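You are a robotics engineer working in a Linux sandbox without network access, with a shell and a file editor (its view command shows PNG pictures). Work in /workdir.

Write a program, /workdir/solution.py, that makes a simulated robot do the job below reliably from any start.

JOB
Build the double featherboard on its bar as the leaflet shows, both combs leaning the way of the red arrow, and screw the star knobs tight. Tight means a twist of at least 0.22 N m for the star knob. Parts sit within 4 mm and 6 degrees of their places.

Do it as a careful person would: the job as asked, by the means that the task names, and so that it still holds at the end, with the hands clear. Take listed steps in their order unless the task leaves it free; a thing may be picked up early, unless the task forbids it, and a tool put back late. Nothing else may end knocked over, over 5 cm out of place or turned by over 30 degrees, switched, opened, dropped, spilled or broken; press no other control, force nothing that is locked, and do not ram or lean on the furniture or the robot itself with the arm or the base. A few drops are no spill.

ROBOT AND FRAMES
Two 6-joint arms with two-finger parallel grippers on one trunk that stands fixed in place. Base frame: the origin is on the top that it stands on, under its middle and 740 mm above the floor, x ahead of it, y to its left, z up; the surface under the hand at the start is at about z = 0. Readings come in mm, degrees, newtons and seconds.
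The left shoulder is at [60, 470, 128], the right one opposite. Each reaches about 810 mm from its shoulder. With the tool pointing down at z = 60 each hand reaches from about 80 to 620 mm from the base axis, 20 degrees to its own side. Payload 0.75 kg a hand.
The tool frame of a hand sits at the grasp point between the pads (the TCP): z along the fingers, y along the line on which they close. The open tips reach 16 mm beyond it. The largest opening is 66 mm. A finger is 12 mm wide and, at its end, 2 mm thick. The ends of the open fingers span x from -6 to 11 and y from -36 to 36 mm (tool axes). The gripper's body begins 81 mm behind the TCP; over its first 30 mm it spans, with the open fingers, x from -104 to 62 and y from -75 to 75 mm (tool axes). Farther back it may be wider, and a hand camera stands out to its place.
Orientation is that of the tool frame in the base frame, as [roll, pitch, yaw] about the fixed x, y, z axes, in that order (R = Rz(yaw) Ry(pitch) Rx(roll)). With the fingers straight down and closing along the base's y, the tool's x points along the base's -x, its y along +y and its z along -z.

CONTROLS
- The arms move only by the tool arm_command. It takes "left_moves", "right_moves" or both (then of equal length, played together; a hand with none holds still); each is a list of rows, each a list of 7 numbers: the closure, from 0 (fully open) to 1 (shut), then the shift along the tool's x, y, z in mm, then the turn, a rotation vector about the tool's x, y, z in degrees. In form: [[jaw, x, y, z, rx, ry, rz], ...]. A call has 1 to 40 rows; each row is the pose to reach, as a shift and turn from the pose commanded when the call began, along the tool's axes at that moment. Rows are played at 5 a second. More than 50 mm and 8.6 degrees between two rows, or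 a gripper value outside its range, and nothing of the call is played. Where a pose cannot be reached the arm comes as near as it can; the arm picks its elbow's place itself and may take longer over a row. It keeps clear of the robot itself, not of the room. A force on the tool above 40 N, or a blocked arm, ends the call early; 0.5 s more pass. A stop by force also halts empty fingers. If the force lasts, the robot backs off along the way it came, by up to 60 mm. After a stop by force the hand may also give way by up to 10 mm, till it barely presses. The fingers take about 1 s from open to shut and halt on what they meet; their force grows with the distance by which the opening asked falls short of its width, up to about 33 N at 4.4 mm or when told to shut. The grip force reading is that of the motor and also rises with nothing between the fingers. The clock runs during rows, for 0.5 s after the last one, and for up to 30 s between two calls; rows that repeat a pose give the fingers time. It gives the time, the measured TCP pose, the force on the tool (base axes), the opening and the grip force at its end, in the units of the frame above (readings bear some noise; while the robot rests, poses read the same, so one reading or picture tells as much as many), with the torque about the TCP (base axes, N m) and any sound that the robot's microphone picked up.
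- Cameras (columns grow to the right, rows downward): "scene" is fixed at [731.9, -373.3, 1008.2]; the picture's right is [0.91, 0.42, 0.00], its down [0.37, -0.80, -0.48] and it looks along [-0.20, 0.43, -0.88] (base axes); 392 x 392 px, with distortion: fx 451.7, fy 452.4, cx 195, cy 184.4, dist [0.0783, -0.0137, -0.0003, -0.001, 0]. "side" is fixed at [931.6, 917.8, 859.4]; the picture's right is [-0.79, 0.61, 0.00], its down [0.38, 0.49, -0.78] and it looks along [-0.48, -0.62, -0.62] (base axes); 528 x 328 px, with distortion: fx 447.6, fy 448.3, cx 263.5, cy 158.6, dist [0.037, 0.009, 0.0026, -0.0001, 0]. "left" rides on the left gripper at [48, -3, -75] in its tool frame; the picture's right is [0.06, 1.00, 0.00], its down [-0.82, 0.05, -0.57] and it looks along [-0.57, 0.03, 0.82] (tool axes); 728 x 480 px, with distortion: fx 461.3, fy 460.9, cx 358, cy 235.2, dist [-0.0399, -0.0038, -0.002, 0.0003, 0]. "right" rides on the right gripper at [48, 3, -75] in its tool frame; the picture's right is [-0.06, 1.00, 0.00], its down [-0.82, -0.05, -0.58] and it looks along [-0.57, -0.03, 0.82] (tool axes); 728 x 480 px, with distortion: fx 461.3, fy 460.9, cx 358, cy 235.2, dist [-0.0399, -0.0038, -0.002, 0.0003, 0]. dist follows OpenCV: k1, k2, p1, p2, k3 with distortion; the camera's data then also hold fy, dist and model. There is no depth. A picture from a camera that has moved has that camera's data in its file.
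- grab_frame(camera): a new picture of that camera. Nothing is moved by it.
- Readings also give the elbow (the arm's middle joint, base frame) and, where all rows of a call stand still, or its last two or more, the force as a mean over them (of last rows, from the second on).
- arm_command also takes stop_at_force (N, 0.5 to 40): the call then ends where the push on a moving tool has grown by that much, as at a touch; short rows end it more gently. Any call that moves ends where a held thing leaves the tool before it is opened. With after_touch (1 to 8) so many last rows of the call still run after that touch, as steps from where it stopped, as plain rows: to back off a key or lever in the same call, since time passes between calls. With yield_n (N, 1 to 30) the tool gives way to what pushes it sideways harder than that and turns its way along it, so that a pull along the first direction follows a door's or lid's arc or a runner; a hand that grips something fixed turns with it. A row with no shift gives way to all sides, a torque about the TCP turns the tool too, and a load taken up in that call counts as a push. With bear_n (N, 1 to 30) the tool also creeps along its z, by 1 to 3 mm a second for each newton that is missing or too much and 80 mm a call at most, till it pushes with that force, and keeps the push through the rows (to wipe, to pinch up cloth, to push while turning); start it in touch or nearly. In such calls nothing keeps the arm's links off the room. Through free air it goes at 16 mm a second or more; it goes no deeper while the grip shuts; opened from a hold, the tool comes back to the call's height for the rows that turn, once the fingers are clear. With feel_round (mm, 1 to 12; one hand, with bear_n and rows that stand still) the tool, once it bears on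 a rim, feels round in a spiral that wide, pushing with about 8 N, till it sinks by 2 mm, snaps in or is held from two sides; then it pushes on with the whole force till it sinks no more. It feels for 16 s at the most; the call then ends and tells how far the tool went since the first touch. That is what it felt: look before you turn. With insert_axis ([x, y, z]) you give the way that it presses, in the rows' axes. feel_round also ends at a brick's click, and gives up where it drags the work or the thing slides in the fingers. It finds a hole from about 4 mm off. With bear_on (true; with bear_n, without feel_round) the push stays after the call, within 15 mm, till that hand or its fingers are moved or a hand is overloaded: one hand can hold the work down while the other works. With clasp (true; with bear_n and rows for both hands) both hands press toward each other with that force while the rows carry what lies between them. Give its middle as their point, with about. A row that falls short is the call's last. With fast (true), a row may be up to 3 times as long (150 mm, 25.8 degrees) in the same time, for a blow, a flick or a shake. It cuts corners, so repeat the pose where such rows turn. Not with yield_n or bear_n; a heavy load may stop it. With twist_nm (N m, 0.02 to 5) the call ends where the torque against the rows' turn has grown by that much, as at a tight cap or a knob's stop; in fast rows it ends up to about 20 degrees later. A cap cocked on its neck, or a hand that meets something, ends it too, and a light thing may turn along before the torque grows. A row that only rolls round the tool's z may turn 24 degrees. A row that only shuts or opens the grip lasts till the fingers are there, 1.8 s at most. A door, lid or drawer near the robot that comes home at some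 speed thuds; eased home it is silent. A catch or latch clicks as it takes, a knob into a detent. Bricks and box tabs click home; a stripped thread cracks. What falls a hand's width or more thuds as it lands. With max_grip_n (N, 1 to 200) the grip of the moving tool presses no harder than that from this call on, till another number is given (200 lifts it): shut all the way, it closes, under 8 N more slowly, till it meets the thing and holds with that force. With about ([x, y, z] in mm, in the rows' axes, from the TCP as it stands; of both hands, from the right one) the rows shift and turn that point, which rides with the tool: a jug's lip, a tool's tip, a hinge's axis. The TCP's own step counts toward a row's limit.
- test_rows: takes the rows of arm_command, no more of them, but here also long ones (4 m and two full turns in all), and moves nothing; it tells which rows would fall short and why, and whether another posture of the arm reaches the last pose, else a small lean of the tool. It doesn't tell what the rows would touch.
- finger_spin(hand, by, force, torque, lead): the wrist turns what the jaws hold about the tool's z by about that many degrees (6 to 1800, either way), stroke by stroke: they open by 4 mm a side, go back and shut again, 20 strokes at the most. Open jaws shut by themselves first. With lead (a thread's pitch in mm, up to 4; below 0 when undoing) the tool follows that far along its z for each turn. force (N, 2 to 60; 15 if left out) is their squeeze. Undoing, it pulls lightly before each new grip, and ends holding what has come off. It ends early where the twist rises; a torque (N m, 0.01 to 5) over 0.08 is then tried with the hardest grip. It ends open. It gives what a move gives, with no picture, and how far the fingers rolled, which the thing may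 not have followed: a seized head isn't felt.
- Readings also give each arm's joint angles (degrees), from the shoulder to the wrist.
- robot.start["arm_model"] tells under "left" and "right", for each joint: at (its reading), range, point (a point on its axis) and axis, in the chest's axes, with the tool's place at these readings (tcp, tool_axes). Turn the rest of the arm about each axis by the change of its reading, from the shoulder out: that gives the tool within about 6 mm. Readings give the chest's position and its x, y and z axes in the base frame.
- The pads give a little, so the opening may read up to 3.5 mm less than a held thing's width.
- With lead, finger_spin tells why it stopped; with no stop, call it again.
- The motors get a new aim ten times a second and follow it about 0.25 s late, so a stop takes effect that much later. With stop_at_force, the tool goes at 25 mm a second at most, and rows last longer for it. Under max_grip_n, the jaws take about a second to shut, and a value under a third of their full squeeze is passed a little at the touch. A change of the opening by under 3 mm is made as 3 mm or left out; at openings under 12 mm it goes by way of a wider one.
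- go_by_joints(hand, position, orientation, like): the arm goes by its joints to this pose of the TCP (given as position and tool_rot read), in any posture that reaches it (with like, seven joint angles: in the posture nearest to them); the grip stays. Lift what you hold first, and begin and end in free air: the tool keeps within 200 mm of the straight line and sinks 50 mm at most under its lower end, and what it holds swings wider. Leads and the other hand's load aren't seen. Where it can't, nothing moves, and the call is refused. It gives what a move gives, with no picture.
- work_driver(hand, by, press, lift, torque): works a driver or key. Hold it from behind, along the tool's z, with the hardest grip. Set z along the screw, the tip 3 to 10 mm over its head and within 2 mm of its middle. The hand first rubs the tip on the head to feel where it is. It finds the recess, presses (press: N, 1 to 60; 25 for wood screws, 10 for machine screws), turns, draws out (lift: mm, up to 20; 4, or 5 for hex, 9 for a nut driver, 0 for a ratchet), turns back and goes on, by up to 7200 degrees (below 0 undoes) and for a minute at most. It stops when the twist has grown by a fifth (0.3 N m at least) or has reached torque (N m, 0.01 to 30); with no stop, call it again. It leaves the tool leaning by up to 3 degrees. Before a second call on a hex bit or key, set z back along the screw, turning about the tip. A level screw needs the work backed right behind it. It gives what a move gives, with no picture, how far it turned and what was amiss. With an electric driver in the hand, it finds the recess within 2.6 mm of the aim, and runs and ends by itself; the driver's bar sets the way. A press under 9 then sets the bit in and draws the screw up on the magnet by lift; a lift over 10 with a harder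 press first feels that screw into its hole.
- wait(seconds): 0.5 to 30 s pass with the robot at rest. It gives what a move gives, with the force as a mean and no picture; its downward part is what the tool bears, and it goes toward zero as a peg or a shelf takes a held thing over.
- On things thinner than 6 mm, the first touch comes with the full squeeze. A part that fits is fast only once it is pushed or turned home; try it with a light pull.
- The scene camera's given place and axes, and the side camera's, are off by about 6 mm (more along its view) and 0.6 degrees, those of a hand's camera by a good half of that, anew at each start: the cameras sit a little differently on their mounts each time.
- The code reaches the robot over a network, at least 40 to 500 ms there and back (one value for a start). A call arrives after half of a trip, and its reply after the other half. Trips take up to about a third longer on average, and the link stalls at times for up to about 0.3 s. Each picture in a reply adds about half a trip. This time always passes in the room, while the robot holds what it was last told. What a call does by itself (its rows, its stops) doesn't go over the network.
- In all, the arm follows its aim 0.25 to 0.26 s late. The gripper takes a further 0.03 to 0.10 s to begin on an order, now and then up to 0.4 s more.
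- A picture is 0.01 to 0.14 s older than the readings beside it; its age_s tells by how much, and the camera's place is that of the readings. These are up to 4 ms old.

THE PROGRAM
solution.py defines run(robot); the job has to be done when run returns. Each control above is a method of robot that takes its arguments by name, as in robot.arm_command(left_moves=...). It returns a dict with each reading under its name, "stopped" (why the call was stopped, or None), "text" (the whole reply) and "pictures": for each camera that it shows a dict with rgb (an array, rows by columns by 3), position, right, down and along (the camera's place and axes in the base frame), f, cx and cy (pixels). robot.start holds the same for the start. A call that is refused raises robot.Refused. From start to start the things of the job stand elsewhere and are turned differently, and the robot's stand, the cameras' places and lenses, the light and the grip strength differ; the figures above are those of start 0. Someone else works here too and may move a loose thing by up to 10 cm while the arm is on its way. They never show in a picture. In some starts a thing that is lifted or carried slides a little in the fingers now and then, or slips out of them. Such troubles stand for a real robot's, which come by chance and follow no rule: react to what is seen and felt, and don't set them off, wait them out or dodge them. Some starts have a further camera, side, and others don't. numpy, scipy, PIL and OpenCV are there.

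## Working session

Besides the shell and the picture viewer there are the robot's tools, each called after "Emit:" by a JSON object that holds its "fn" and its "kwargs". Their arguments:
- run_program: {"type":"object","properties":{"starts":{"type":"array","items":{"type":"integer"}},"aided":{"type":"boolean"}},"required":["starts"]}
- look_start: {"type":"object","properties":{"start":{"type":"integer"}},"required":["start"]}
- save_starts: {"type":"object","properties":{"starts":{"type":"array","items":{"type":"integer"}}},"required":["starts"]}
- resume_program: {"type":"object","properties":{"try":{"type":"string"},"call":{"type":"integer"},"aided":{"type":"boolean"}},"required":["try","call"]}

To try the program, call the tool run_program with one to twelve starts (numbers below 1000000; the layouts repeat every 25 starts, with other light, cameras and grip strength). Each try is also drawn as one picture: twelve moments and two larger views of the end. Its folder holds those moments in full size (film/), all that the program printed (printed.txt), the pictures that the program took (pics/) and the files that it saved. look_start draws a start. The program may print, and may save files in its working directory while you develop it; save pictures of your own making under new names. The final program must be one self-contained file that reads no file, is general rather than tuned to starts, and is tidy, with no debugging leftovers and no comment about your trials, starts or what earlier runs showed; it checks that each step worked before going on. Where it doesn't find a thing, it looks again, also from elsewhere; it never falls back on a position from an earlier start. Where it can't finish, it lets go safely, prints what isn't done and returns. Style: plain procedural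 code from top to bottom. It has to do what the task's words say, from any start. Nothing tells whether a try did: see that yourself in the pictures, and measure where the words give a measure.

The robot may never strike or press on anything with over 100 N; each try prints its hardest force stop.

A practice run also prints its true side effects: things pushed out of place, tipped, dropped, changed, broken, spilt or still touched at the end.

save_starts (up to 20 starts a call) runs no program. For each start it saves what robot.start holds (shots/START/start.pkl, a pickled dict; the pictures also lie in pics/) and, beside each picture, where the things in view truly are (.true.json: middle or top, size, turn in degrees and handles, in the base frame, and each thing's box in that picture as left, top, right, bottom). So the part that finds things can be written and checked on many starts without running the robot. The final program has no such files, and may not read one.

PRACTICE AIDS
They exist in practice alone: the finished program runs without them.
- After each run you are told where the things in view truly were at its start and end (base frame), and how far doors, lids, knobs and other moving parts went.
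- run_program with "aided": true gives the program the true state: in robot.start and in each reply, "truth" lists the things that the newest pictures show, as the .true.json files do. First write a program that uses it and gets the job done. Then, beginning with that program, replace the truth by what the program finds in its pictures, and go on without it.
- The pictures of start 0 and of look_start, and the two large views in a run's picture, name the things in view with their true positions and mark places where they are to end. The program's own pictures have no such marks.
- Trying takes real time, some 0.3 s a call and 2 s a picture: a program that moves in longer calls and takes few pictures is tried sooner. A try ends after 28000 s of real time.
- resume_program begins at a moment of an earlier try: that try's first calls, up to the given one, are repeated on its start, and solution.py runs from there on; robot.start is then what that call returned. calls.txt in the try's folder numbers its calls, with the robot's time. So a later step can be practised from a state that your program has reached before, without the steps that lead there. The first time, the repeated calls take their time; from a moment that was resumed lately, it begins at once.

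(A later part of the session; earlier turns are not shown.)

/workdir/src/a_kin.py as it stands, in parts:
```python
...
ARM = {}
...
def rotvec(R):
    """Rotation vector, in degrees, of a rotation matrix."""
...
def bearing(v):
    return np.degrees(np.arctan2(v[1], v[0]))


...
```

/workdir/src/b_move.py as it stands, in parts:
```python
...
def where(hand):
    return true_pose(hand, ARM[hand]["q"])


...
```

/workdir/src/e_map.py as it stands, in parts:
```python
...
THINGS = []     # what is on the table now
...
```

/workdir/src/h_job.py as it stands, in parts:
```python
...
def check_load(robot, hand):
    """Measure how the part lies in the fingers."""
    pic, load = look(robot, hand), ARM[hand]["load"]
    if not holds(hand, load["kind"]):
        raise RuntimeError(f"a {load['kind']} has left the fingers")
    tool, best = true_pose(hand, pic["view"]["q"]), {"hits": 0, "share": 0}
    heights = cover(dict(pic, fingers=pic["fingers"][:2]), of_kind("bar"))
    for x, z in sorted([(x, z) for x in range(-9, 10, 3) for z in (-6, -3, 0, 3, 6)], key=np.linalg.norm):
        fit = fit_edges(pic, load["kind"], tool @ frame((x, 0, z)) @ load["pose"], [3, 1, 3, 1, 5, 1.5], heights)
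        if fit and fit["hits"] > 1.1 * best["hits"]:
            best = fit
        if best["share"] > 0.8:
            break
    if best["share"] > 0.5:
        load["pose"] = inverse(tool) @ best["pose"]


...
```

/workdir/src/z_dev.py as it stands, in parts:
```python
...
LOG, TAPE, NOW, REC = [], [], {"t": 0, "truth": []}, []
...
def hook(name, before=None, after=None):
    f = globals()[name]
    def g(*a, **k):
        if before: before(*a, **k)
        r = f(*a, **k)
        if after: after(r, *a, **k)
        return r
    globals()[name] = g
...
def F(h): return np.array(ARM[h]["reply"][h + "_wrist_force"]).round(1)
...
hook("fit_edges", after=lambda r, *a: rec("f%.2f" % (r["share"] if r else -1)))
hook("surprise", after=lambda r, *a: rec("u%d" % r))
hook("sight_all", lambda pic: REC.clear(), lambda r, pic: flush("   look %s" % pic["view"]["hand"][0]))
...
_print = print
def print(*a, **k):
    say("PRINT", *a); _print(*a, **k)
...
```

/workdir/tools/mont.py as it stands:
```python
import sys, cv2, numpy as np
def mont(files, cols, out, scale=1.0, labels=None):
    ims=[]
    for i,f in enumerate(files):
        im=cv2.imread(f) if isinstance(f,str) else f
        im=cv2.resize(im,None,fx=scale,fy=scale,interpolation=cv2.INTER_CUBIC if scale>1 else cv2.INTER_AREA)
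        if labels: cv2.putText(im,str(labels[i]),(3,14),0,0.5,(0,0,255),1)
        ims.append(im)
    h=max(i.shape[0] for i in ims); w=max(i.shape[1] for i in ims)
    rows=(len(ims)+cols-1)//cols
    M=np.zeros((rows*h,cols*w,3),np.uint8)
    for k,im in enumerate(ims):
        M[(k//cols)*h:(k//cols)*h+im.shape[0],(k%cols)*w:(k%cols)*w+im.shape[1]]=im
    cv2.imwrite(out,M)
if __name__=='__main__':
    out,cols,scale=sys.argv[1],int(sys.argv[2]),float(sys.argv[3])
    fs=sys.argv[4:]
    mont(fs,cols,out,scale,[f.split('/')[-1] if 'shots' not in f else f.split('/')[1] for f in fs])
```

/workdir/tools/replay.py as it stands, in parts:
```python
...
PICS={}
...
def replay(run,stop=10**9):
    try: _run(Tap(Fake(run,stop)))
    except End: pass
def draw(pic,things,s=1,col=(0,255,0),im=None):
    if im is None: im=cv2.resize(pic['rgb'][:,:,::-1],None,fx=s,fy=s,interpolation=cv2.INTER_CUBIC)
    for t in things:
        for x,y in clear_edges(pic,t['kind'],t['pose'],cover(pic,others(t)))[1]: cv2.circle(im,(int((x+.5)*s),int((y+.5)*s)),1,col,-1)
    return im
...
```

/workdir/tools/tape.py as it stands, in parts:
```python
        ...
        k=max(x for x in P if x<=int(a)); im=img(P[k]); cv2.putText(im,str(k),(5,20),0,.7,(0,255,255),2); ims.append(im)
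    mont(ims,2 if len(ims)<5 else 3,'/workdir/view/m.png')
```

Emit:
{"fn": "run_program", "kwargs": {"starts": [1], "aided": true}}

```text
start 1: the program ran to its end; ended at 1563 s after 851 calls; force stops 0; side effects: none; picture: runs/028_start1/film.png
truly, at the start (base frame, mm): ash featherboard middle [456.0, -215.0, 18.0], turned 79.0 degrees; ash featherboard middle [419.0, 342.0, 18.0], turned -114.0 degrees; walnut spacer middle [537.0, -209.0, 18.0], turned 75.0 degrees; thick brass washer middle [580.0, -215.0, 21.0], turned 90.0 degrees; walnut spacer middle [523.0, 286.0, 18.0], turned -174.0 degrees; thick brass washer middle [580.0, 305.0, 21.0], turned 90.0 degrees; star knob middle [640.0, 53.0, 20.0], turned 93.0 degrees; star knob middle [639.0, 167.0, 20.0], turned -44.0 degrees; featherboard leaflet middle [209.0, -16.0, 133.0], turned 95.0 degrees; mitre slot bar middle [505.0, 45.0, 49.0], turned 90.0 degrees; featherboard kit board middle [550.0, 45.0, 12.0], turned 90.0 degrees
truly, at the end (base frame, mm): ash featherboard middle [497.0, 46.0, 63.0], turned 90.0 degrees; ash featherboard middle [497.0, 46.0, 27.0], turned 90.0 degrees; walnut spacer middle [505.0, 1.0, 45.0], turned 87.0 degrees; thick brass washer middle [505.0, 0.0, 74.0], turned 117.0 degrees; walnut spacer middle [505.0, 90.0, 45.0], turned 169.0 degrees; thick brass washer middle [506.0, 90.0, 74.0], turned 61.0 degrees; star knob middle [506.0, 1.0, 86.0], turned 55.0 degrees; star knob middle [505.0, 89.0, 86.0], turned -90.0 degrees
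Trouble: something keeps the fingers from a grip
The featherboard is built and both knobs are tight.
```

```bash
cd /workdir; grep -v "look\|add_from\|  map\|  load\|shut" runs/028_start1/log.txt | cut -c1-200
```

```text
 184.7 #69 ERR left [ 1.19 -0.3  -0.15 -3.5   1.29  1.71  1.37  0.92 -1.1  -0.33  0.26  0.11  1.39 -0.77 -0.09  0.02  0.12  0.12] 
     sd [0.37 0.2  0.14 0.03 0.13 0.26 3.34 2.78 1.47 0.12 0.15 0.29 0.37 0.42 0.9  0.07 0.15 0.21]
 184.7 #69 ERR right [ 0.5   0.05 -0.13 -1.1   0.11  0.81  0.86 -1.72 -0.77 -0.23 -0.09  0.04 -2.18  2.15 -1.92  0.12 -0.1  -0.09] 
     sd [0.36 0.26 0.24 0.04 0.14 0.26 3.34 2.77 1.37 0.15 0.18 0.29 0.35 0.36 0.67 0.07 0.15 0.21]
 184.7 #69 PLAN comb left lean 30 cost 5.01 at [417.94 342.2    9.04] to [-0.   6.8  9.6] 
 220.0 #82   close_in miss [ 0.07 -0.54 -0.75] offset [-0.83  2.03 -0.11] [0.  0.2 1.3]
 252.1 #102   studs [-2.71 -1.46 -1.12] [ 0.1 -0.6  6.5] [-0.2 -0.8  3.8] [ 0.1  0.1 -2.9] [-0.3  0.4 -5.3] [0.2 0.4 0.6]
 257.9 #103   down [-1.16  0.71  0.79] [-0.4  1.6  4. ]
 263.4 #108 FITTED comb [0.52 8.05 9.76] -0.15 truth [497.0, 45.0, 28.0] yaw 90.0 tilt 0 z [19.0, 37.0]
 263.4 #108 PLAN spacer left lean 25 cost 1.92 at [523.5  285.46   8.9 ] to [45.  -0.  27.6] 
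 280.2 #118   close_in miss [ 0.18 -0.33 -0.14] offset [-2.42  0.35 -1.55] [-2.2  0.6 -0.1]
 304.0 #136   studs [-1.71 -0.17 -2.3 ] [ 1.1 -1.6  7.9] [ 1.5 -1.1  2.3] [-0.2 -0.1 -1.3] [-0.8 -0.3 -4. ] [ 0.4 -0.2  0.7]
 308.8 #137   down [-1.14 -0.14  1.22] [ 0.2 -1.2  1.3]
 314.6 #142 FITTED spacer [44.33  0.42 27.13] -135.24 truth [504.0, 90.0, 46.0] yaw 172.0 tilt 0 z [37.0, 55.0]
 314.6 #142 PLAN spacer right lean 35 cost 3.42 at [ 539.76 -207.92    9.  ] to [-45.   -0.   27.6] 
 343.1 #155   close_in miss [-0.11 -0.02  0.78] offset [-1.06 -0.3  -3.35] [-2.6 -1.8  0.6]
 367.3 #173   studs [-0.4  -1.69 -3.36] [-0.4 -0.3  7.9] [-0.2 -0.6  4.3] [-0.4 -0.6 -0.3] [-0.2  0.  -3.9] [0.5 1.2 1.6]
 371.9 #174   down [0.02 0.03 0.56] [-0.6 -0.1  2.9]
 377.6 #179 FITTED spacer [-44.96  -1.3   27.48] -44.5 truth [506.0, 0.0, 46.0] yaw 90.0 tilt 0 z [37.0, 55.0]
 377.6 #179 PLAN comb right lean 40 cost 6.92 at [ 458.03 -215.11    8.95] to [ 0.   6.8 45.6] 
 402.2 #194 PRINT Trouble: something keeps the fingers from a grip
 406.4 #197 PLAN comb right lean 40 cost 6.9 at [ 458.12 -215.21    8.9 ] to [ 0.   6.8 45.6] 
 408.9 #200   visit comb [ 458.11 -215.22    8.9 ]
 420.2 #204   visited True
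 420.2 #204 PLAN comb right lean 40 cost 6.95 at [ 451.42 -210.1     8.92] to [ 0.   6.8 45.6] 
 439.8 #215   close_in miss [-0.05 -0.23  0.21] offset [-2.66  0.11 -2.35] [-1.  -1.2  1. ]
 469.8 #235   studs [-0.34 -0.56  7.17] [-0.2  1.3  2.1] [-0.   1.9 -0.4] [ 2.4 -0.7  7.3] [-0.   1.  -2.3] [-0.6  0.2 -5.4] [ 0.9  1.  -0.6]
 476.5 #237   down [-0.79 -0.14  1.58] [ 1.   0.  -2.2]
 482.1 #242 FITTED comb [-0.2   4.55 45.61] 0.3 truth [500.0, 45.0, 64.0] yaw 90.0 tilt 0 z [54.0, 73.0]
 482.1 #242 PLAN washer left lean 25 cost 2.11 at [580.63 306.15  18.93] to [45.  0. 73.] 
 512.8 #254   close_in miss [-0.15  0.2  -0.08] offset [-1.48 -1.73 -2.14] [-2.3  0.9  0.5]
 534.7 #272   studs [-0.28  0.97 -1.62] [0.6 0.9 5.6] [ 0.1 -0.9  3.6] [ 0.  -1.3 -0.1] [ 0.2 -1.2 -3.8] [-0.5 -1.3  1.2]
 536.3 #273   down [ 0.59 -1.17  0.44] [-0.4  0.4  1.5]
 542.1 #278   visit washer [505.9   90.8   72.36]
 548.5 #281   visited True
 548.5 #281 FITTED washer [45.46 -0.15 64.02] -135.1 truth [506.0, 90.0, 74.0] yaw 60.0 tilt 0 z [73.0, 76.0]
 548.5 #281 PLAN washer right lean 25 cost 4.54 at [ 581.73 -214.29   19.02] to [-45.  -0.  73.] 
 581.5 #293   close_in miss [-0.01  0.14  0.18] offset [-0.97  0.03 -2.83] [-2.1 -1.8  0.8]
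 604.2 #310   studs [-0.06 -1.45  2.35] [-0.4  0.4  3.9] [-0.2  0.9  1.4] [-0.2  0.7 -3.6] [1.5 2.2 0.9]
 606.0 #311   down [-0.41  0.4   0.73] [3.5 4.5 1.1]
 611.5 #316 FITTED washer [-44.68  -0.3   64.29] -29.87 truth [506.0, 1.0, 74.0] yaw 114.0 tilt 0 z [73.0, 76.0]
 611.5 #316 PLAN knob left lean 30 cost 1.36 at [638.75 169.06   9.31] to [45.  0. 74.] 
 639.1 #322   visit knob [638.75 169.06   9.31]
 656.1 #331   visited False
 668.6 #334   visit knob [628.16 262.17   9.  ]
 682.5 #338   visited True
 682.5 #338 PLAN knob left lean 25 cost 0.95 at [640.31 256.09   9.04] to [45.  0. 74.] 
 697.1 #348   close_in miss [ 0.58 -0.53  0.5 ] offset [-1.33 -0.8  -2.9 ] [-2.8  2.1  0.6]
 727.7 #369   studs [-0.89  4.29 -1.61] [-0.6  0.2  7.7] [-1.   1.6  1.8] [-2.3  2.   0.7] [-2.4 -0.3  0.9] [-2.5 -1.1  0.9] [-0.5 -0.9  0.9] [ 0.9  1.  -4.9] [ 3.5 -3.7 -1.4]
 729.3 #370   down [1.09 0.95 1.09] [ 3.1 -4.   1.7]
 735.0 #375 FITTED knob [45.46 -0.01 74.  ] 44.73 truth [505.0, 89.0, 94.0] yaw -64.0 tilt 0 z [83.0, 105.0]
 735.0 #375 PLAN knob left lean 40 cost 6.23 at [641.17  52.76   9.15] to [-45.   0.  74.] 
 750.5 #386   close_in miss [0.24 0.34 1.21] offset [-1.35 -1.25 -3.77] [-4.7  4.   0.7]
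 778.7 #406   studs [-3.06  1.47 -3.11] [ 0.2 -0.7  7.7] [0.3 0.4 2.6] [-0.6 -0.   0.7] [-1.7 -1.1  0.7] [-2.  -0.7  0.7] [ 0.8  1.2 -5.1] [ 1.7 -1.5  0.5]
 780.4 #407   down [1.01 1.15 1.06] [ 1.  -0.4  2.5]
 785.9 #412 FITTED knob [-44.81   0.32  74.41] 46.38 truth [505.0, 1.0, 94.0] yaw 82.0 tilt 0 z [83.0, 105.0]
 785.9 #412 STROKES ('left', 20, np.float64(-76.36235727664615), 72)
 802.6 #424   close_in miss [0.15 0.54 0.82] offset [ 0.13  1.11 -2.67] [ 0.2 -0.2 -0.3]
 812.6 #428   stroke z 73.9 67 idle 0.04 M 0.04 0.07 w 35.6 off [-0.53 -2.19  3.82] [-3.4  0.9  1.6] False
 822.4 #433   stroke z 73.67 72 idle 0.04 M 0.05 0.05 w 35.4 off [ 0.27 -1.41  2.25] [-3.1  1.3  0.3] False
 832.6 #438   stroke z 73.42 72 idle 0.04 M -0.0 0.07 w 35.5 off [-0.82 -2.01  3.43] [-3.   2.1  0.3] False
 841.6 #442   stroke z 73.17 72 idle 0.04 M 0.06 w 35.5 off [-0.2  -1.42  2.38] [-2.3  2.1  1.4] False
 850.6 #446   stroke z 72.92 72 idle 0.04 M 0.07 w 35.5 off [ 0.1  -1.42  3.34] [-3.4  1.5  1. ] False
 859.5 #450   stroke z 72.67 72 idle 0.04 M 0.06 w 35.5 off [-0.09 -1.6   3.15] [-2.9  1.3  0.9] False
 869.4 #455   stroke z 72.42 72 idle 0.04 M 0.07 0.04 w 35.5 off [-0.3  -1.32  3.22] [-2.8  2.3  1.1] False
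 878.4 #459   stroke z 72.17 72 idle 0.04 M 0.07 w 35.4 off [ 0.09 -1.52  2.95] [-2.6  1.6  0.6] False
 897.5 #473   close_in miss [0.87 0.14 0.91] offset [-0.5  -0.05 -1.49] [-2.7  2.5  0. ]
 902.2 #475   stroke z 72.01 71 idle 0.04 M 0.1 w 35.8 off [-0.31 -3.22  4.09] [-2.6  1.2  1.4] False
 911.9 #480   stroke z 71.76 72 idle 0.04 M 0.09 0.08 w 35.6 off [-0.89 -1.85  2.81] [-2.   1.4 -0.2] False
 921.8 #485   stroke z 71.51 72 idle 0.04 M 0.06 0.05 w 35.6 off [-0.72 -1.77  2.6 ] [-3.1  1.5 -0.2] False
 930.5 #489   stroke z 71.26 72 idle 0.04 M 0.07 w 35.6 off [-0.51 -2.06  2.54] [-3.1  1.3  0. ] False
 939.5 #493   stroke z 71.01 72 idle 0.04 M 0.06 w 35.6 off [-0.97 -2.05  3.26] [-2.5  1.1  1.7] False
 948.2 #497   stroke z 70.76 72 idle 0.04 M 0.05 w 35.6 off [-0.48 -1.96  2.73] [-3.2  0.4  1.1] False
 957.2 #501   stroke z 70.51 72 idle 0.04 M 0.05 w 35.6 off [-0.79 -1.76  3.05] [-2.8  2.2 -0.1] False
 967.1 #506   stroke z 70.26 72 idle 0.04 M 0.05 0.07 w 35.6 off [-0.5  -1.96  3.23] [-2.4  1.9 -0.3] False
 986.4 #520   close_in miss [-0.22  0.72  0.74] offset [-0.4   0.54 -2.53] [0.4 0.4 1.1]
 990.8 #522   stroke z 70.1 72 idle 0.04 M 0.06 w 35.4 off [-0.22 -0.61  3.14] [-4.   2.1  1. ] False
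1000.7 #527   stroke z 69.85 72 idle 0.04 M 0.06 0.08 w 35.4 off [-0.1  -1.11  2.09] [-3.8  2.3 -0.5] False
1010.6 #532   stroke z 69.6 72 idle 0.04 M 0.05 0.04 w 35.5 off [-0.78 -2.08  3.02] [-2.2  1.3  0.2] False
1020.0 #536   stroke z 69.35 72 idle 0.04 M 0.07 w 35.5 off [-0.48 -2.48  2.67] [-2.5  1.6  0.4] False
1028.9 #540   stroke z 69.1 72 idle 0.04 M 0.1 w 35.5 off [-0.37 -2.17  2.36] [-2.  -0.1  0.4] False
1040.3 #547   stroke z 68.85 72 idle 0.04 M 0.08 0.06 0.06 0.06 w 35.4 off [-0.89 -1.39  2.52] [-2.7  1.7  0.3] False
1052.7 #555   stroke z 68.6 72 idle 0.04 M 0.09 0.04 0.07 0.06 0.11 w 35.4 off [-0.19 -1.1   2.38] [-3.4  2.5 -0.3] False
1065.0 #563   stroke z 68.35 72 idle 0.04 M 0.08 0.11 0.06 0.09 0.07 w 35.5 off [-0.26 -1.19  2.11] [-3.4  3.  -1.1] False
1084.3 #577   close_in miss [ 0.38 -0.56  1.67] offset [-0.42  0.39 -1.56] [ 0.1  0.1 -0.2]
1091.2 #582   stroke z 68.18 71 idle 0.04 M -0.0 0.04 0.05 0.06 w 35.6 off [-0.23 -1.18  3.64] [-3.7  2.3  1.6] False
1102.5 #589   stroke z 67.93 72 idle 0.04 M 0.05 0.1 0.08 0.07 w 35.6 off [-0.71 -1.5   2.83] [-2.8  1.7  0.1] False
1113.9 #596   stroke z 67.68 72 idle 0.04 M 0.06 0.07 0.09 0.05 w 35.6 off [-0.69 -2.38  2.46] [-2.9  0.9  0.7] False
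1125.3 #603   stroke z 67.43 72 idle 0.04 M 0.05 0.05 0.07 0.08 w 35.6 off [-0.96 -3.16  2.3 ] [-2.6  0.1  0. ] False
1136.7 #610   stroke z 67.18 72 idle 0.04 M 0.07 0.08 0.04 0.09 w 35.6 off [-0.78 -2.18  2.45] [-3.4  1.3  0.9] False
1150.5 #619   stroke z 66.93 72 idle 0.04 M 0.08 0.03 0.13 0.12 0.11 0.16 w 35.4 off [-0.02 -1.01  1.9 ] [-3.6  2.3  1.6] False
1161.9 #626   stroke z 66.68 72 idle 0.04 M 0.29 0.3 0.35 0.47 w 35.6 off [-0.59 -2.    2.63] [ 2.9 -4.   2.5] True
1169.0 #632 TIGHT [45.25 -0.34 66.48] truth [505.0, 89.0, 86.0] yaw -91.0 tilt 0 z [75.0, 97.0]
1169.0 #632 STROKES ('left', 35, np.float64(-82.46571681432212), 72)
1185.4 #644   close_in miss [ 0.05 -0.14  0.03] offset [-0.2   0.55 -2.08] [-3.4  4.1  0.5]
1196.9 #649   stroke z 74.28 74 idle 0.01 M 0.01 0.07 0.01 w 35.8 off [-0.89 -2.    3.29] [-3.2  2.4 -0.1] False
1205.9 #653   stroke z 74.02 72 idle 0.01 M 0.05 w 35.8 off [-0.87 -1.42  2.76] [-3.   2.2  0.2] False
1214.8 #657   stroke z 73.77 72 idle 0.01 M 0.09 w 35.8 off [-0.59 -2.    3.05] [-3.2  2.   0.4] False
1224.7 #662   stroke z 73.52 72 idle 0.01 M 0.08 0.11 w 35.8 off [-0.53 -2.11  3.55] [-2.6  0.8 -0.5] False
1233.7 #666   stroke z 73.27 72 idle 0.01 M 0.14 w 35.6 off [-1.   -2.31  3.16] [-3.7 -0.2 -0.3] False
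1242.4 #670   stroke z 73.02 72 idle 0.01 M 0.05 w 35.6 off [-0.77 -2.69  3.93] [-1.6  0.2  0.4] False
1251.4 #674   stroke z 72.77 72 idle 0.01 M 0.09 w 35.8 off [-0.87 -2.31  3.26] [-3.3  1.1 -0.3] False
1260.3 #678   stroke z 72.52 72 idle 0.01 M 0.04 w 35.8 off [-0.53 -1.71  4.07] [-2.8  1.3  1. ] False
1280.0 #692   close_in miss [-0.25 -0.54  0.35] offset [-0.52  0.41 -2.25] [-2.7  3.4 -1.3]
1285.7 #695   stroke z 72.6 73 idle 0.01 M 0.06 0.09 w 35.8 off [-0.05 -1.75  3.87] [-4.9  3.1  0.4] False
1294.4 #699   stroke z 72.35 72 idle 0.01 M 0.05 w 35.8 off [-0.93 -2.31  3.88] [-3.7  0.9  0.9] False
1304.7 #704   stroke z 72.1 72 idle 0.01 M 0.05 0.04 w 35.8 off [-0.57 -2.23  4.01] [-4.6  2.2  1. ] False
1313.7 #708   stroke z 71.85 72 idle 0.01 M 0.04 w 35.6 off [-1.03 -2.73  3.77] [-3.2 -0.2  0. ] False
1322.6 #712   stroke z 71.6 72 idle 0.01 M 0.09 w 35.6 off [-0.96 -2.64  3.38] [-2.2  0.5 -0.4] False
1331.7 #716   stroke z 71.35 72 idle 0.01 M 0.12 w 35.6 off [-0.29 -2.25  3.79] [-4.   3.9  1. ] False
1340.6 #720   stroke z 71.1 72 idle 0.01 M 0.06 w 35.6 off [-0.96 -2.55  3.61] [-2.1 -0.3 -0.4] False
1349.6 #724   stroke z 70.85 72 idle 0.01 M 0.07 w 35.6 off [-1.09 -3.25  3.29] [-2.3  0.1 -0.3] False
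1369.1 #738   close_in miss [-0.57  0.62 -0.23] offset [-0.73  0.54 -2.44] [-2.5  3.8 -0.8]
1374.8 #741   stroke z 70.29 73 idle 0.01 M 0.08 0.09 w 35.8 off [ 0.03 -1.74  3.73] [-3.8  2.5  0.5] False
1383.7 #745   stroke z 70.03 72 idle 0.01 M 0.04 w 35.6 off [-0.51 -2.51  4.36] [-4.   1.9  1.4] False
1393.4 #750   stroke z 69.79 72 idle 0.01 M 0.09 0.08 w 35.6 off [-0.24 -2.53  4.35] [-4.7  3.3  1.5] False
1402.5 #754   stroke z 69.53 72 idle 0.01 M 0.05 w 35.6 off [-0.72 -2.72  4.55] [-3.2  1.7  1.1] False
1411.6 #758   stroke z 69.28 72 idle 0.01 M 0.0 w 35.6 off [-0.72 -2.04  3.81] [-3.2  1.6  0.3] False
1420.3 #762   stroke z 69.03 72 idle 0.01 M 0.06 w 35.4 off [-0.31 -1.55  3.01] [-2.2  2.   0.7] False
1432.7 #770   stroke z 68.79 72 idle 0.01 M 0.04 0.05 0.01 0.04 0.08 w 35.8 off [-0.25 -2.24  4.12] [-4.8  2.9  1.1] False
1445.0 #778   stroke z 68.54 72 idle 0.01 M 0.06 0.06 0.04 0.06 0.05 w 35.5 off [ 0.17 -1.97  3.35] [-4.9  2.5  0.3] False
1464.8 #793   close_in miss [ 1.31  1.38 -0.13] offset [-2.04 -0.19 -2.52] [-0.9  1.   0.9]
1472.8 #799   stroke z 68.64 73 idle 0.01 M 0.08 0.06 0.05 0.09 0.1 w 35.8 off [-0.73 -1.97  3.98] [-5.1  2.2  0.3] False
1484.3 #806   stroke z 68.39 72 idle 0.01 M 0.04 0.03 0.06 0.09 w 35.6 off [-0.8  -2.36  3.82] [-2.8  1.6  0.5] False
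1496.6 #814   stroke z 68.14 72 idle 0.01 M 0.1 0.08 0.04 0.09 0.09 w 35.8 off [-0.77 -1.86  4.13] [-3.1  1.3  0.7] False
1508.8 #822   stroke z 67.89 72 idle 0.01 M 0.07 0.07 0.08 0.1 0.08 w 35.8 off [-0.8  -1.57  3.89] [-3.4  2.8  0.2] False
1521.2 #830   stroke z 67.64 72 idle 0.01 M 0.03 0.05 0.07 0.06 0.05 w 35.8 off [-1.18 -1.98  3.97] [-2.5  2.   0.9] False
1532.5 #837   stroke z 67.39 72 idle 0.01 M 0.07 0.04 0.03 0.14 w 35.8 off [-1.24 -1.77  4.08] [-2.5  0.6  0.3] False
1542.6 #843   stroke z 67.14 72 idle 0.01 M 0.26 0.3 0.39 w 35.6 off [-1.25 -2.21  3.39] [ 1.1 -2.4  3.5] True
1549.9 #849 TIGHT [-45.     0.19  66.77] truth [506.0, 1.0, 86.0] yaw 55.0 tilt 0 z [75.0, 97.0]
1549.9 #849 PRINT The featherboard is built and both knobs are tight.
1562.7 #851 END cpu 21.72
```

```bash
cd /workdir; grep -n "" runs/028_start1/log.txt | awk '$2+0>=377 && $2+0<=441 || $2+0>=611 && $2+0<=690' | cut -c1-200; cat > tools/t1.py <<'E'
exec(open('/workdir/tools/replay.py').read())
def tr(r,robot,h,T,*a):
    if 183<len(TAPE)<198 or 205<len(TAPE)<217: _print(len(TAPE),'aim',T[:3,3],'at',where(h)[:3,3],rotvec(where(h)[:3,:3]@T[:3,:3].T),F(h),ARM[h]['width'],ARM[h]['q'].round())
hook('glide',after=tr)
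replay('028',335)
ims=[draw(PICS[k],[t for t in THINGS if 0]) for k in PICS if k in (185,186,197,200,322,325,328,331)]
print([k for k in PICS if k>180]); mont(ims,3,'view/m.png',.7)
E
OMP_NUM_THREADS=1 python tools/t1.py
```

```text
88: 377.6 #179    look r co* f0.98 u2 | kn f0.90 u4 | kn f0.88 u2 | sp* f0.90 u9
89: 377.6 #179 FITTED spacer [-44.96  -1.3   27.48] -44.5 truth [506.0, 0.0, 46.0] yaw 90.0 tilt 0 z [37.0, 55.0]
90: 377.6 #179 PLAN comb right lean 40 cost 6.92 at [ 458.03 -215.11    8.95] to [ 0.   6.8 45.6] 
91: 391.0 #184    look r co f0.95 u1 | ba f0.82 u14
92: 402.2 #194 PRINT Trouble: something keeps the fingers from a grip
93: 406.4 #197 PLAN comb right lean 40 cost 6.9 at [ 458.12 -215.21    8.9 ] to [ 0.   6.8 45.6] 
94: 408.9 #200    look r co f0.38 c+ f0.68 u820 X | ba f0.80 u9
95: 408.9 #200   visit comb [ 458.11 -215.22    8.9 ]
96: 420.2 #204    look r co f0.36 c+ f0.99 u950 | wa f0.97 u0
97: 420.2 #204   visited True
98: 420.2 #204 PLAN comb right lean 40 cost 6.95 at [ 451.42 -210.1     8.92] to [ 0.   6.8 45.6] 
99: 431.8 #208    look r co f0.96 u0 | ba f0.80 u6
100: 439.8 #215   close_in miss [-0.05 -0.23  0.21] offset [-2.66  0.11 -2.35] [-1.  -1.2  1. ]
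141: 611.5 #316    look r co* f1.00 u4 | kn f0.88 u2 | wa* f0.82 u1
142: 611.5 #316 FITTED washer [-44.68  -0.3   64.29] -29.87 truth [506.0, 1.0, 74.0] yaw 114.0 tilt 0 z [73.0, 76.0]
143: 611.5 #316 PLAN knob left lean 30 cost 1.36 at [638.75 169.06   9.31] to [45.  0. 74.] 
144: 639.1 #322    look l kn f0.00 c- X
145: 639.1 #322   visit knob [638.75 169.06   9.31]
146: 644.5 #325    look l kn f0.00 c- X
147: 649.7 #328    look l kn f0.00 c- X | kn f0.81 u2
148: 656.1 #331    look l kn f0.00 c- X | kn f0.88 u4
149: 656.1 #331   visited False
150: 668.6 #334   add_from knob (array([640., 254.,   9.]), 6)
151: 668.6 #334   visit knob [628.16 262.17   9.  ]
152: 682.5 #338    look l kn c+ f0.80 u9
153: 682.5 #338   visited True
154: 682.5 #338 PLAN knob left lean 25 cost 0.95 at [640.31 256.09   9.04] to [45.  0. 74.] 
155: 688.9 #341    look l kn f0.77 u8
185 aim [ 451.53 -250.82   46.18] at [ 453.97 -252.48   48.29] [-0.15 -0.42 -0.19] [-1.3  0.   0.1] 66.0 [  13.   18.  112.   56.   45. -105.]
186 aim [ 452.   -248.3    43.11] at [ 454.55 -248.86   45.59] [-0.16 -0.5  -0.25] [-1.4 -0.6  0.4] 66.0 [  14.   19.  112.   57.   45. -105.]
187 aim [ 451.19 -245.48   38.81] at [ 455.62 -247.02   45.38] [ 0.19 -0.87 -0.3 ] [-1.5 -1.8  5.7] 66.0 [  14.   19.  112.   57.   45. -106.]
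188 aim [ 450.08 -242.33   33.74] at [ 457.28 -244.75   44.97] [ 0.79 -0.98 -0.8 ] [-1.9 -4.2 13.4] 66.0 [  14.   19.  112.   59.   44. -106.]
189 aim [ 448.55 -239.05   28.68] at [ 458.84 -242.48   44.97] [ 1.25 -1.3  -1.29] [-2.7 -6.2 18.1] 66.0 [  14.   19.  112.   60.   44. -107.]
190 aim [ 447.02 -235.63   23.62] at [ 459.91 -240.11   44.97] [ 1.67 -1.83 -1.68] [-4. -7. 21.] 66.0 [  15.   19.  112.   61.   43. -108.]
191 aim [ 445.49 -232.14   18.55] at [ 461.18 -237.85   44.98] [ 2.01 -2.2  -2.14] [-5.1 -8.7 26.2] 66.0 [  15.   19.  112.   62.   42. -108.]
192 aim [ 443.49 -231.04   16.55] at [ 461.56 -237.31   44.88] [ 2.3  -2.33 -2.41] [-4.4 -9.6 28.3] 66.0 [  15.   19.  112.   63.   42. -109.]
193 aim [ 441.49 -230.21   14.55] at [ 462.03 -236.77   44.68] [ 2.7  -2.34 -2.84] [ -4.8 -11.4  31.9] 66.0 [  15.   19.  113.   64.   42. -109.]
194 aim [ 439.49 -229.65   12.55] at [ 462.12 -236.42   44.69] [ 2.96 -2.62 -3.24] [ -2.9 -11.7  34.5] 66.0 [  15.   19.  113.   65.   41. -110.]
Trouble: something keeps the fingers from a grip
196 aim [ 437.15 -242.29   27.87] at [ 439.72 -241.94   31.17] [-0.06 -0.9   0.08] [ 1.5  0.6 -0.2] 66.0 [  16.   19.  116.   61.   42. -109.]
197 aim [ 433.41 -262.52   52.38] at [ 434.57 -263.27   54.22] [-0.08 -0.64  0.03] [ 2.6  0.8 -1. ] 66.0 [  13.   14.  117.   57.   46. -107.]
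209 aim [ 441.78 -244.99   46.21] at [ 443.34 -245.03   47.18] [-0.1  -0.31  0.04] [-2.4  0.3  0.8] 66.0 [  16.   16.  116.   59.   40. -103.]
210 aim [ 442.46 -242.51   43.14] at [ 445.12 -242.91   44.09] [-0.1  -0.31 -0.05] [-1.6 -1.1 -0.3] 66.0 [  16.   16.  116.   60.   40. -103.]
211 aim [ 441.82 -239.83   39.6 ] at [ 446.79 -239.64   42.9 ] [ 0.11 -1.15  0.01] [-0.6 -0.8  0.8] 66.0 [  16.   17.  116.   61.   39. -104.]
212 aim [ 440.68 -237.55   35.13] at [ 443.88 -237.08   37.31] [-0.13 -0.54  0.17] [ 0.2 -0.6  0.8] 66.0 [  17.   17.  116.   61.   39. -104.]
213 aim [ 441.33 -235.31   31.92] at [ 444.16 -234.87   33.92] [-0.19 -0.37  0.01] [-2.1 -0.8  0.1] 66.0 [  17.   18.  116.   61.   38. -104.]
214 aim [ 442.19 -232.93   28.87] at [ 444.55 -233.26   31.33] [-0.16 -0.3  -0.12] [-1.3 -0.2  0.8] 66.0 [  18.   18.  116.   62.   38. -105.]
215 aim [ 443.2  -230.11   25.58] at [ 445.83 -230.34   28.04] [-0.15 -0.31 -0.12] [-1.  -1.2  1. ] 66.0 [  18.   19.  115.   62.   37. -105.]
[184, 200, 204, 208, 219, 224, 235, 242, 247, 258, 262, 272, 278, 281, 286, 297, 301, 310, 316, 322, 325, 328, 331]
```

View /workdir/view/m.png

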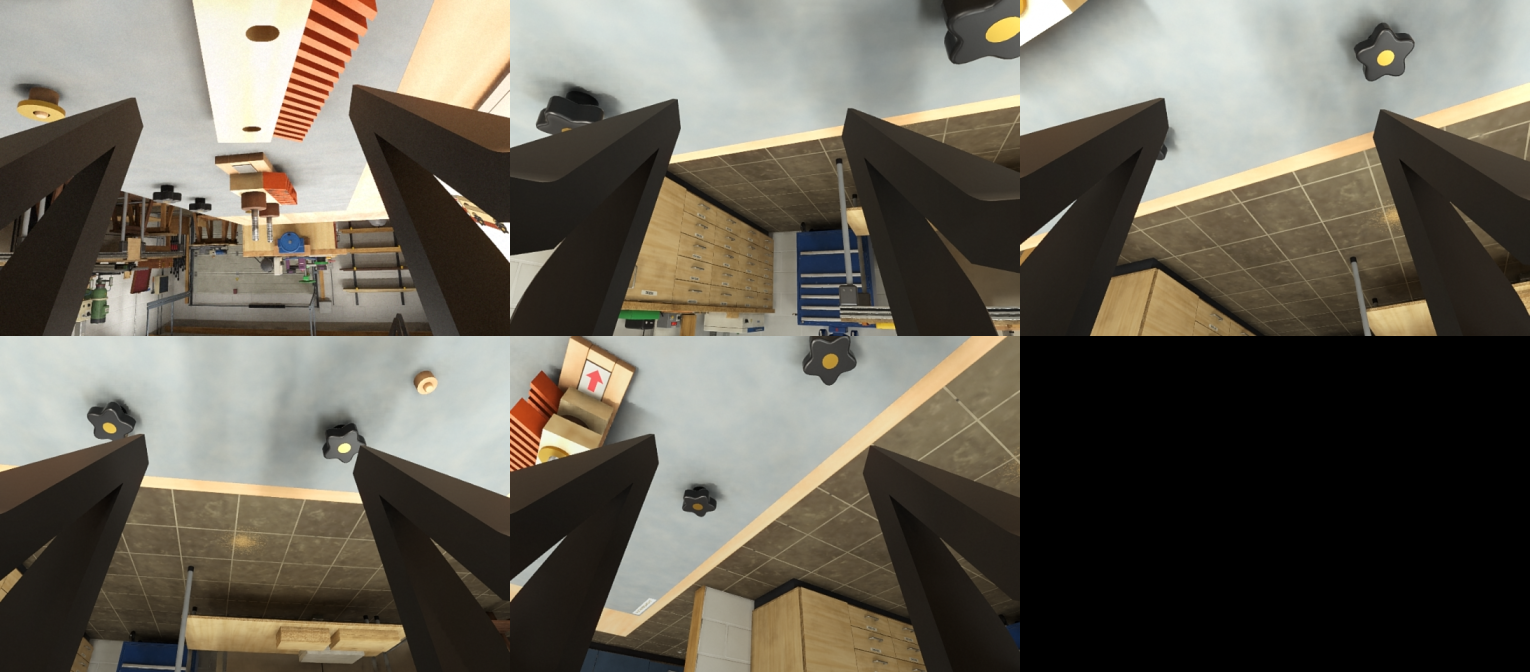

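```bash
cd /workdir; cat > tools/t1.py <<'E'
exec(open('/workdir/tools/replay.py').read())
hook('seek',after=lambda r,pic,kind,poses,reach,*a: len(TAPE)>320 and _print(len(TAPE),kind,reach,round(r[0],2),r[1][:3,3],round(bearing(r[1][:3,0]))))
hook('fit_edges',after=lambda r,*a: len(TAPE)>320 and r and _print('  fit',r['share'],r['pose'][:3,3]))
hook('surprise',after=lambda r,*a: len(TAPE)>320 and _print('  u',r))
replay('028',335)
E
OMP_NUM_THREADS=1 python tools/t1.py
```

```text
Trouble: something keeps the fingers from a grip
  fit 0.0 [638.75 169.06   9.31]
322 knob 5.651544835713815 0 [638.75 169.06   9.31] -26
  fit 0.0 [638.75 169.06   9.31]
325 knob 5.608612011163687 0.0 [644.75 170.56   9.31] 22
325 knob 120 0.5 [640.25 265.06   9.31] 10
  fit 0.22602725241091437 [639.11 267.09   9.34]
  fit 0.0 [638.75 169.06   9.31]
328 knob 5.671033742026509 0 [638.75 169.06   9.31] -26
  fit 0.8067121150986212 [641.2   52.89   9.23]
  u 2.176509462700678
328 knob 120 0.4 [640.25 262.06   9.31] 10
  fit 0.46131371175236907 [638.64 258.74   9.41]
  fit 0.0 [638.75 169.06   9.31]
331 knob 5.573796977370828 0 [638.75 169.06   9.31] -26
  fit 0.8779103240245327 [641.41  52.59   9.18]
  u 4.028643465296164
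331 knob 120 0.78 [640.26 265.06   9.31] 4
  fit 0.3169847981595671 [639.38 266.68   9.3 ]
334 mat 60 0.85 [562.43  35.04   9.  ] 90
334 knob [175. 435.] 0.54 [641.23 258.64   9.  ] 12
334 knob 15.0 0.49 [639.73 254.14   9.  ] 6
334 knob 15.0 0.49 [639.73 254.14   9.  ] 6
```

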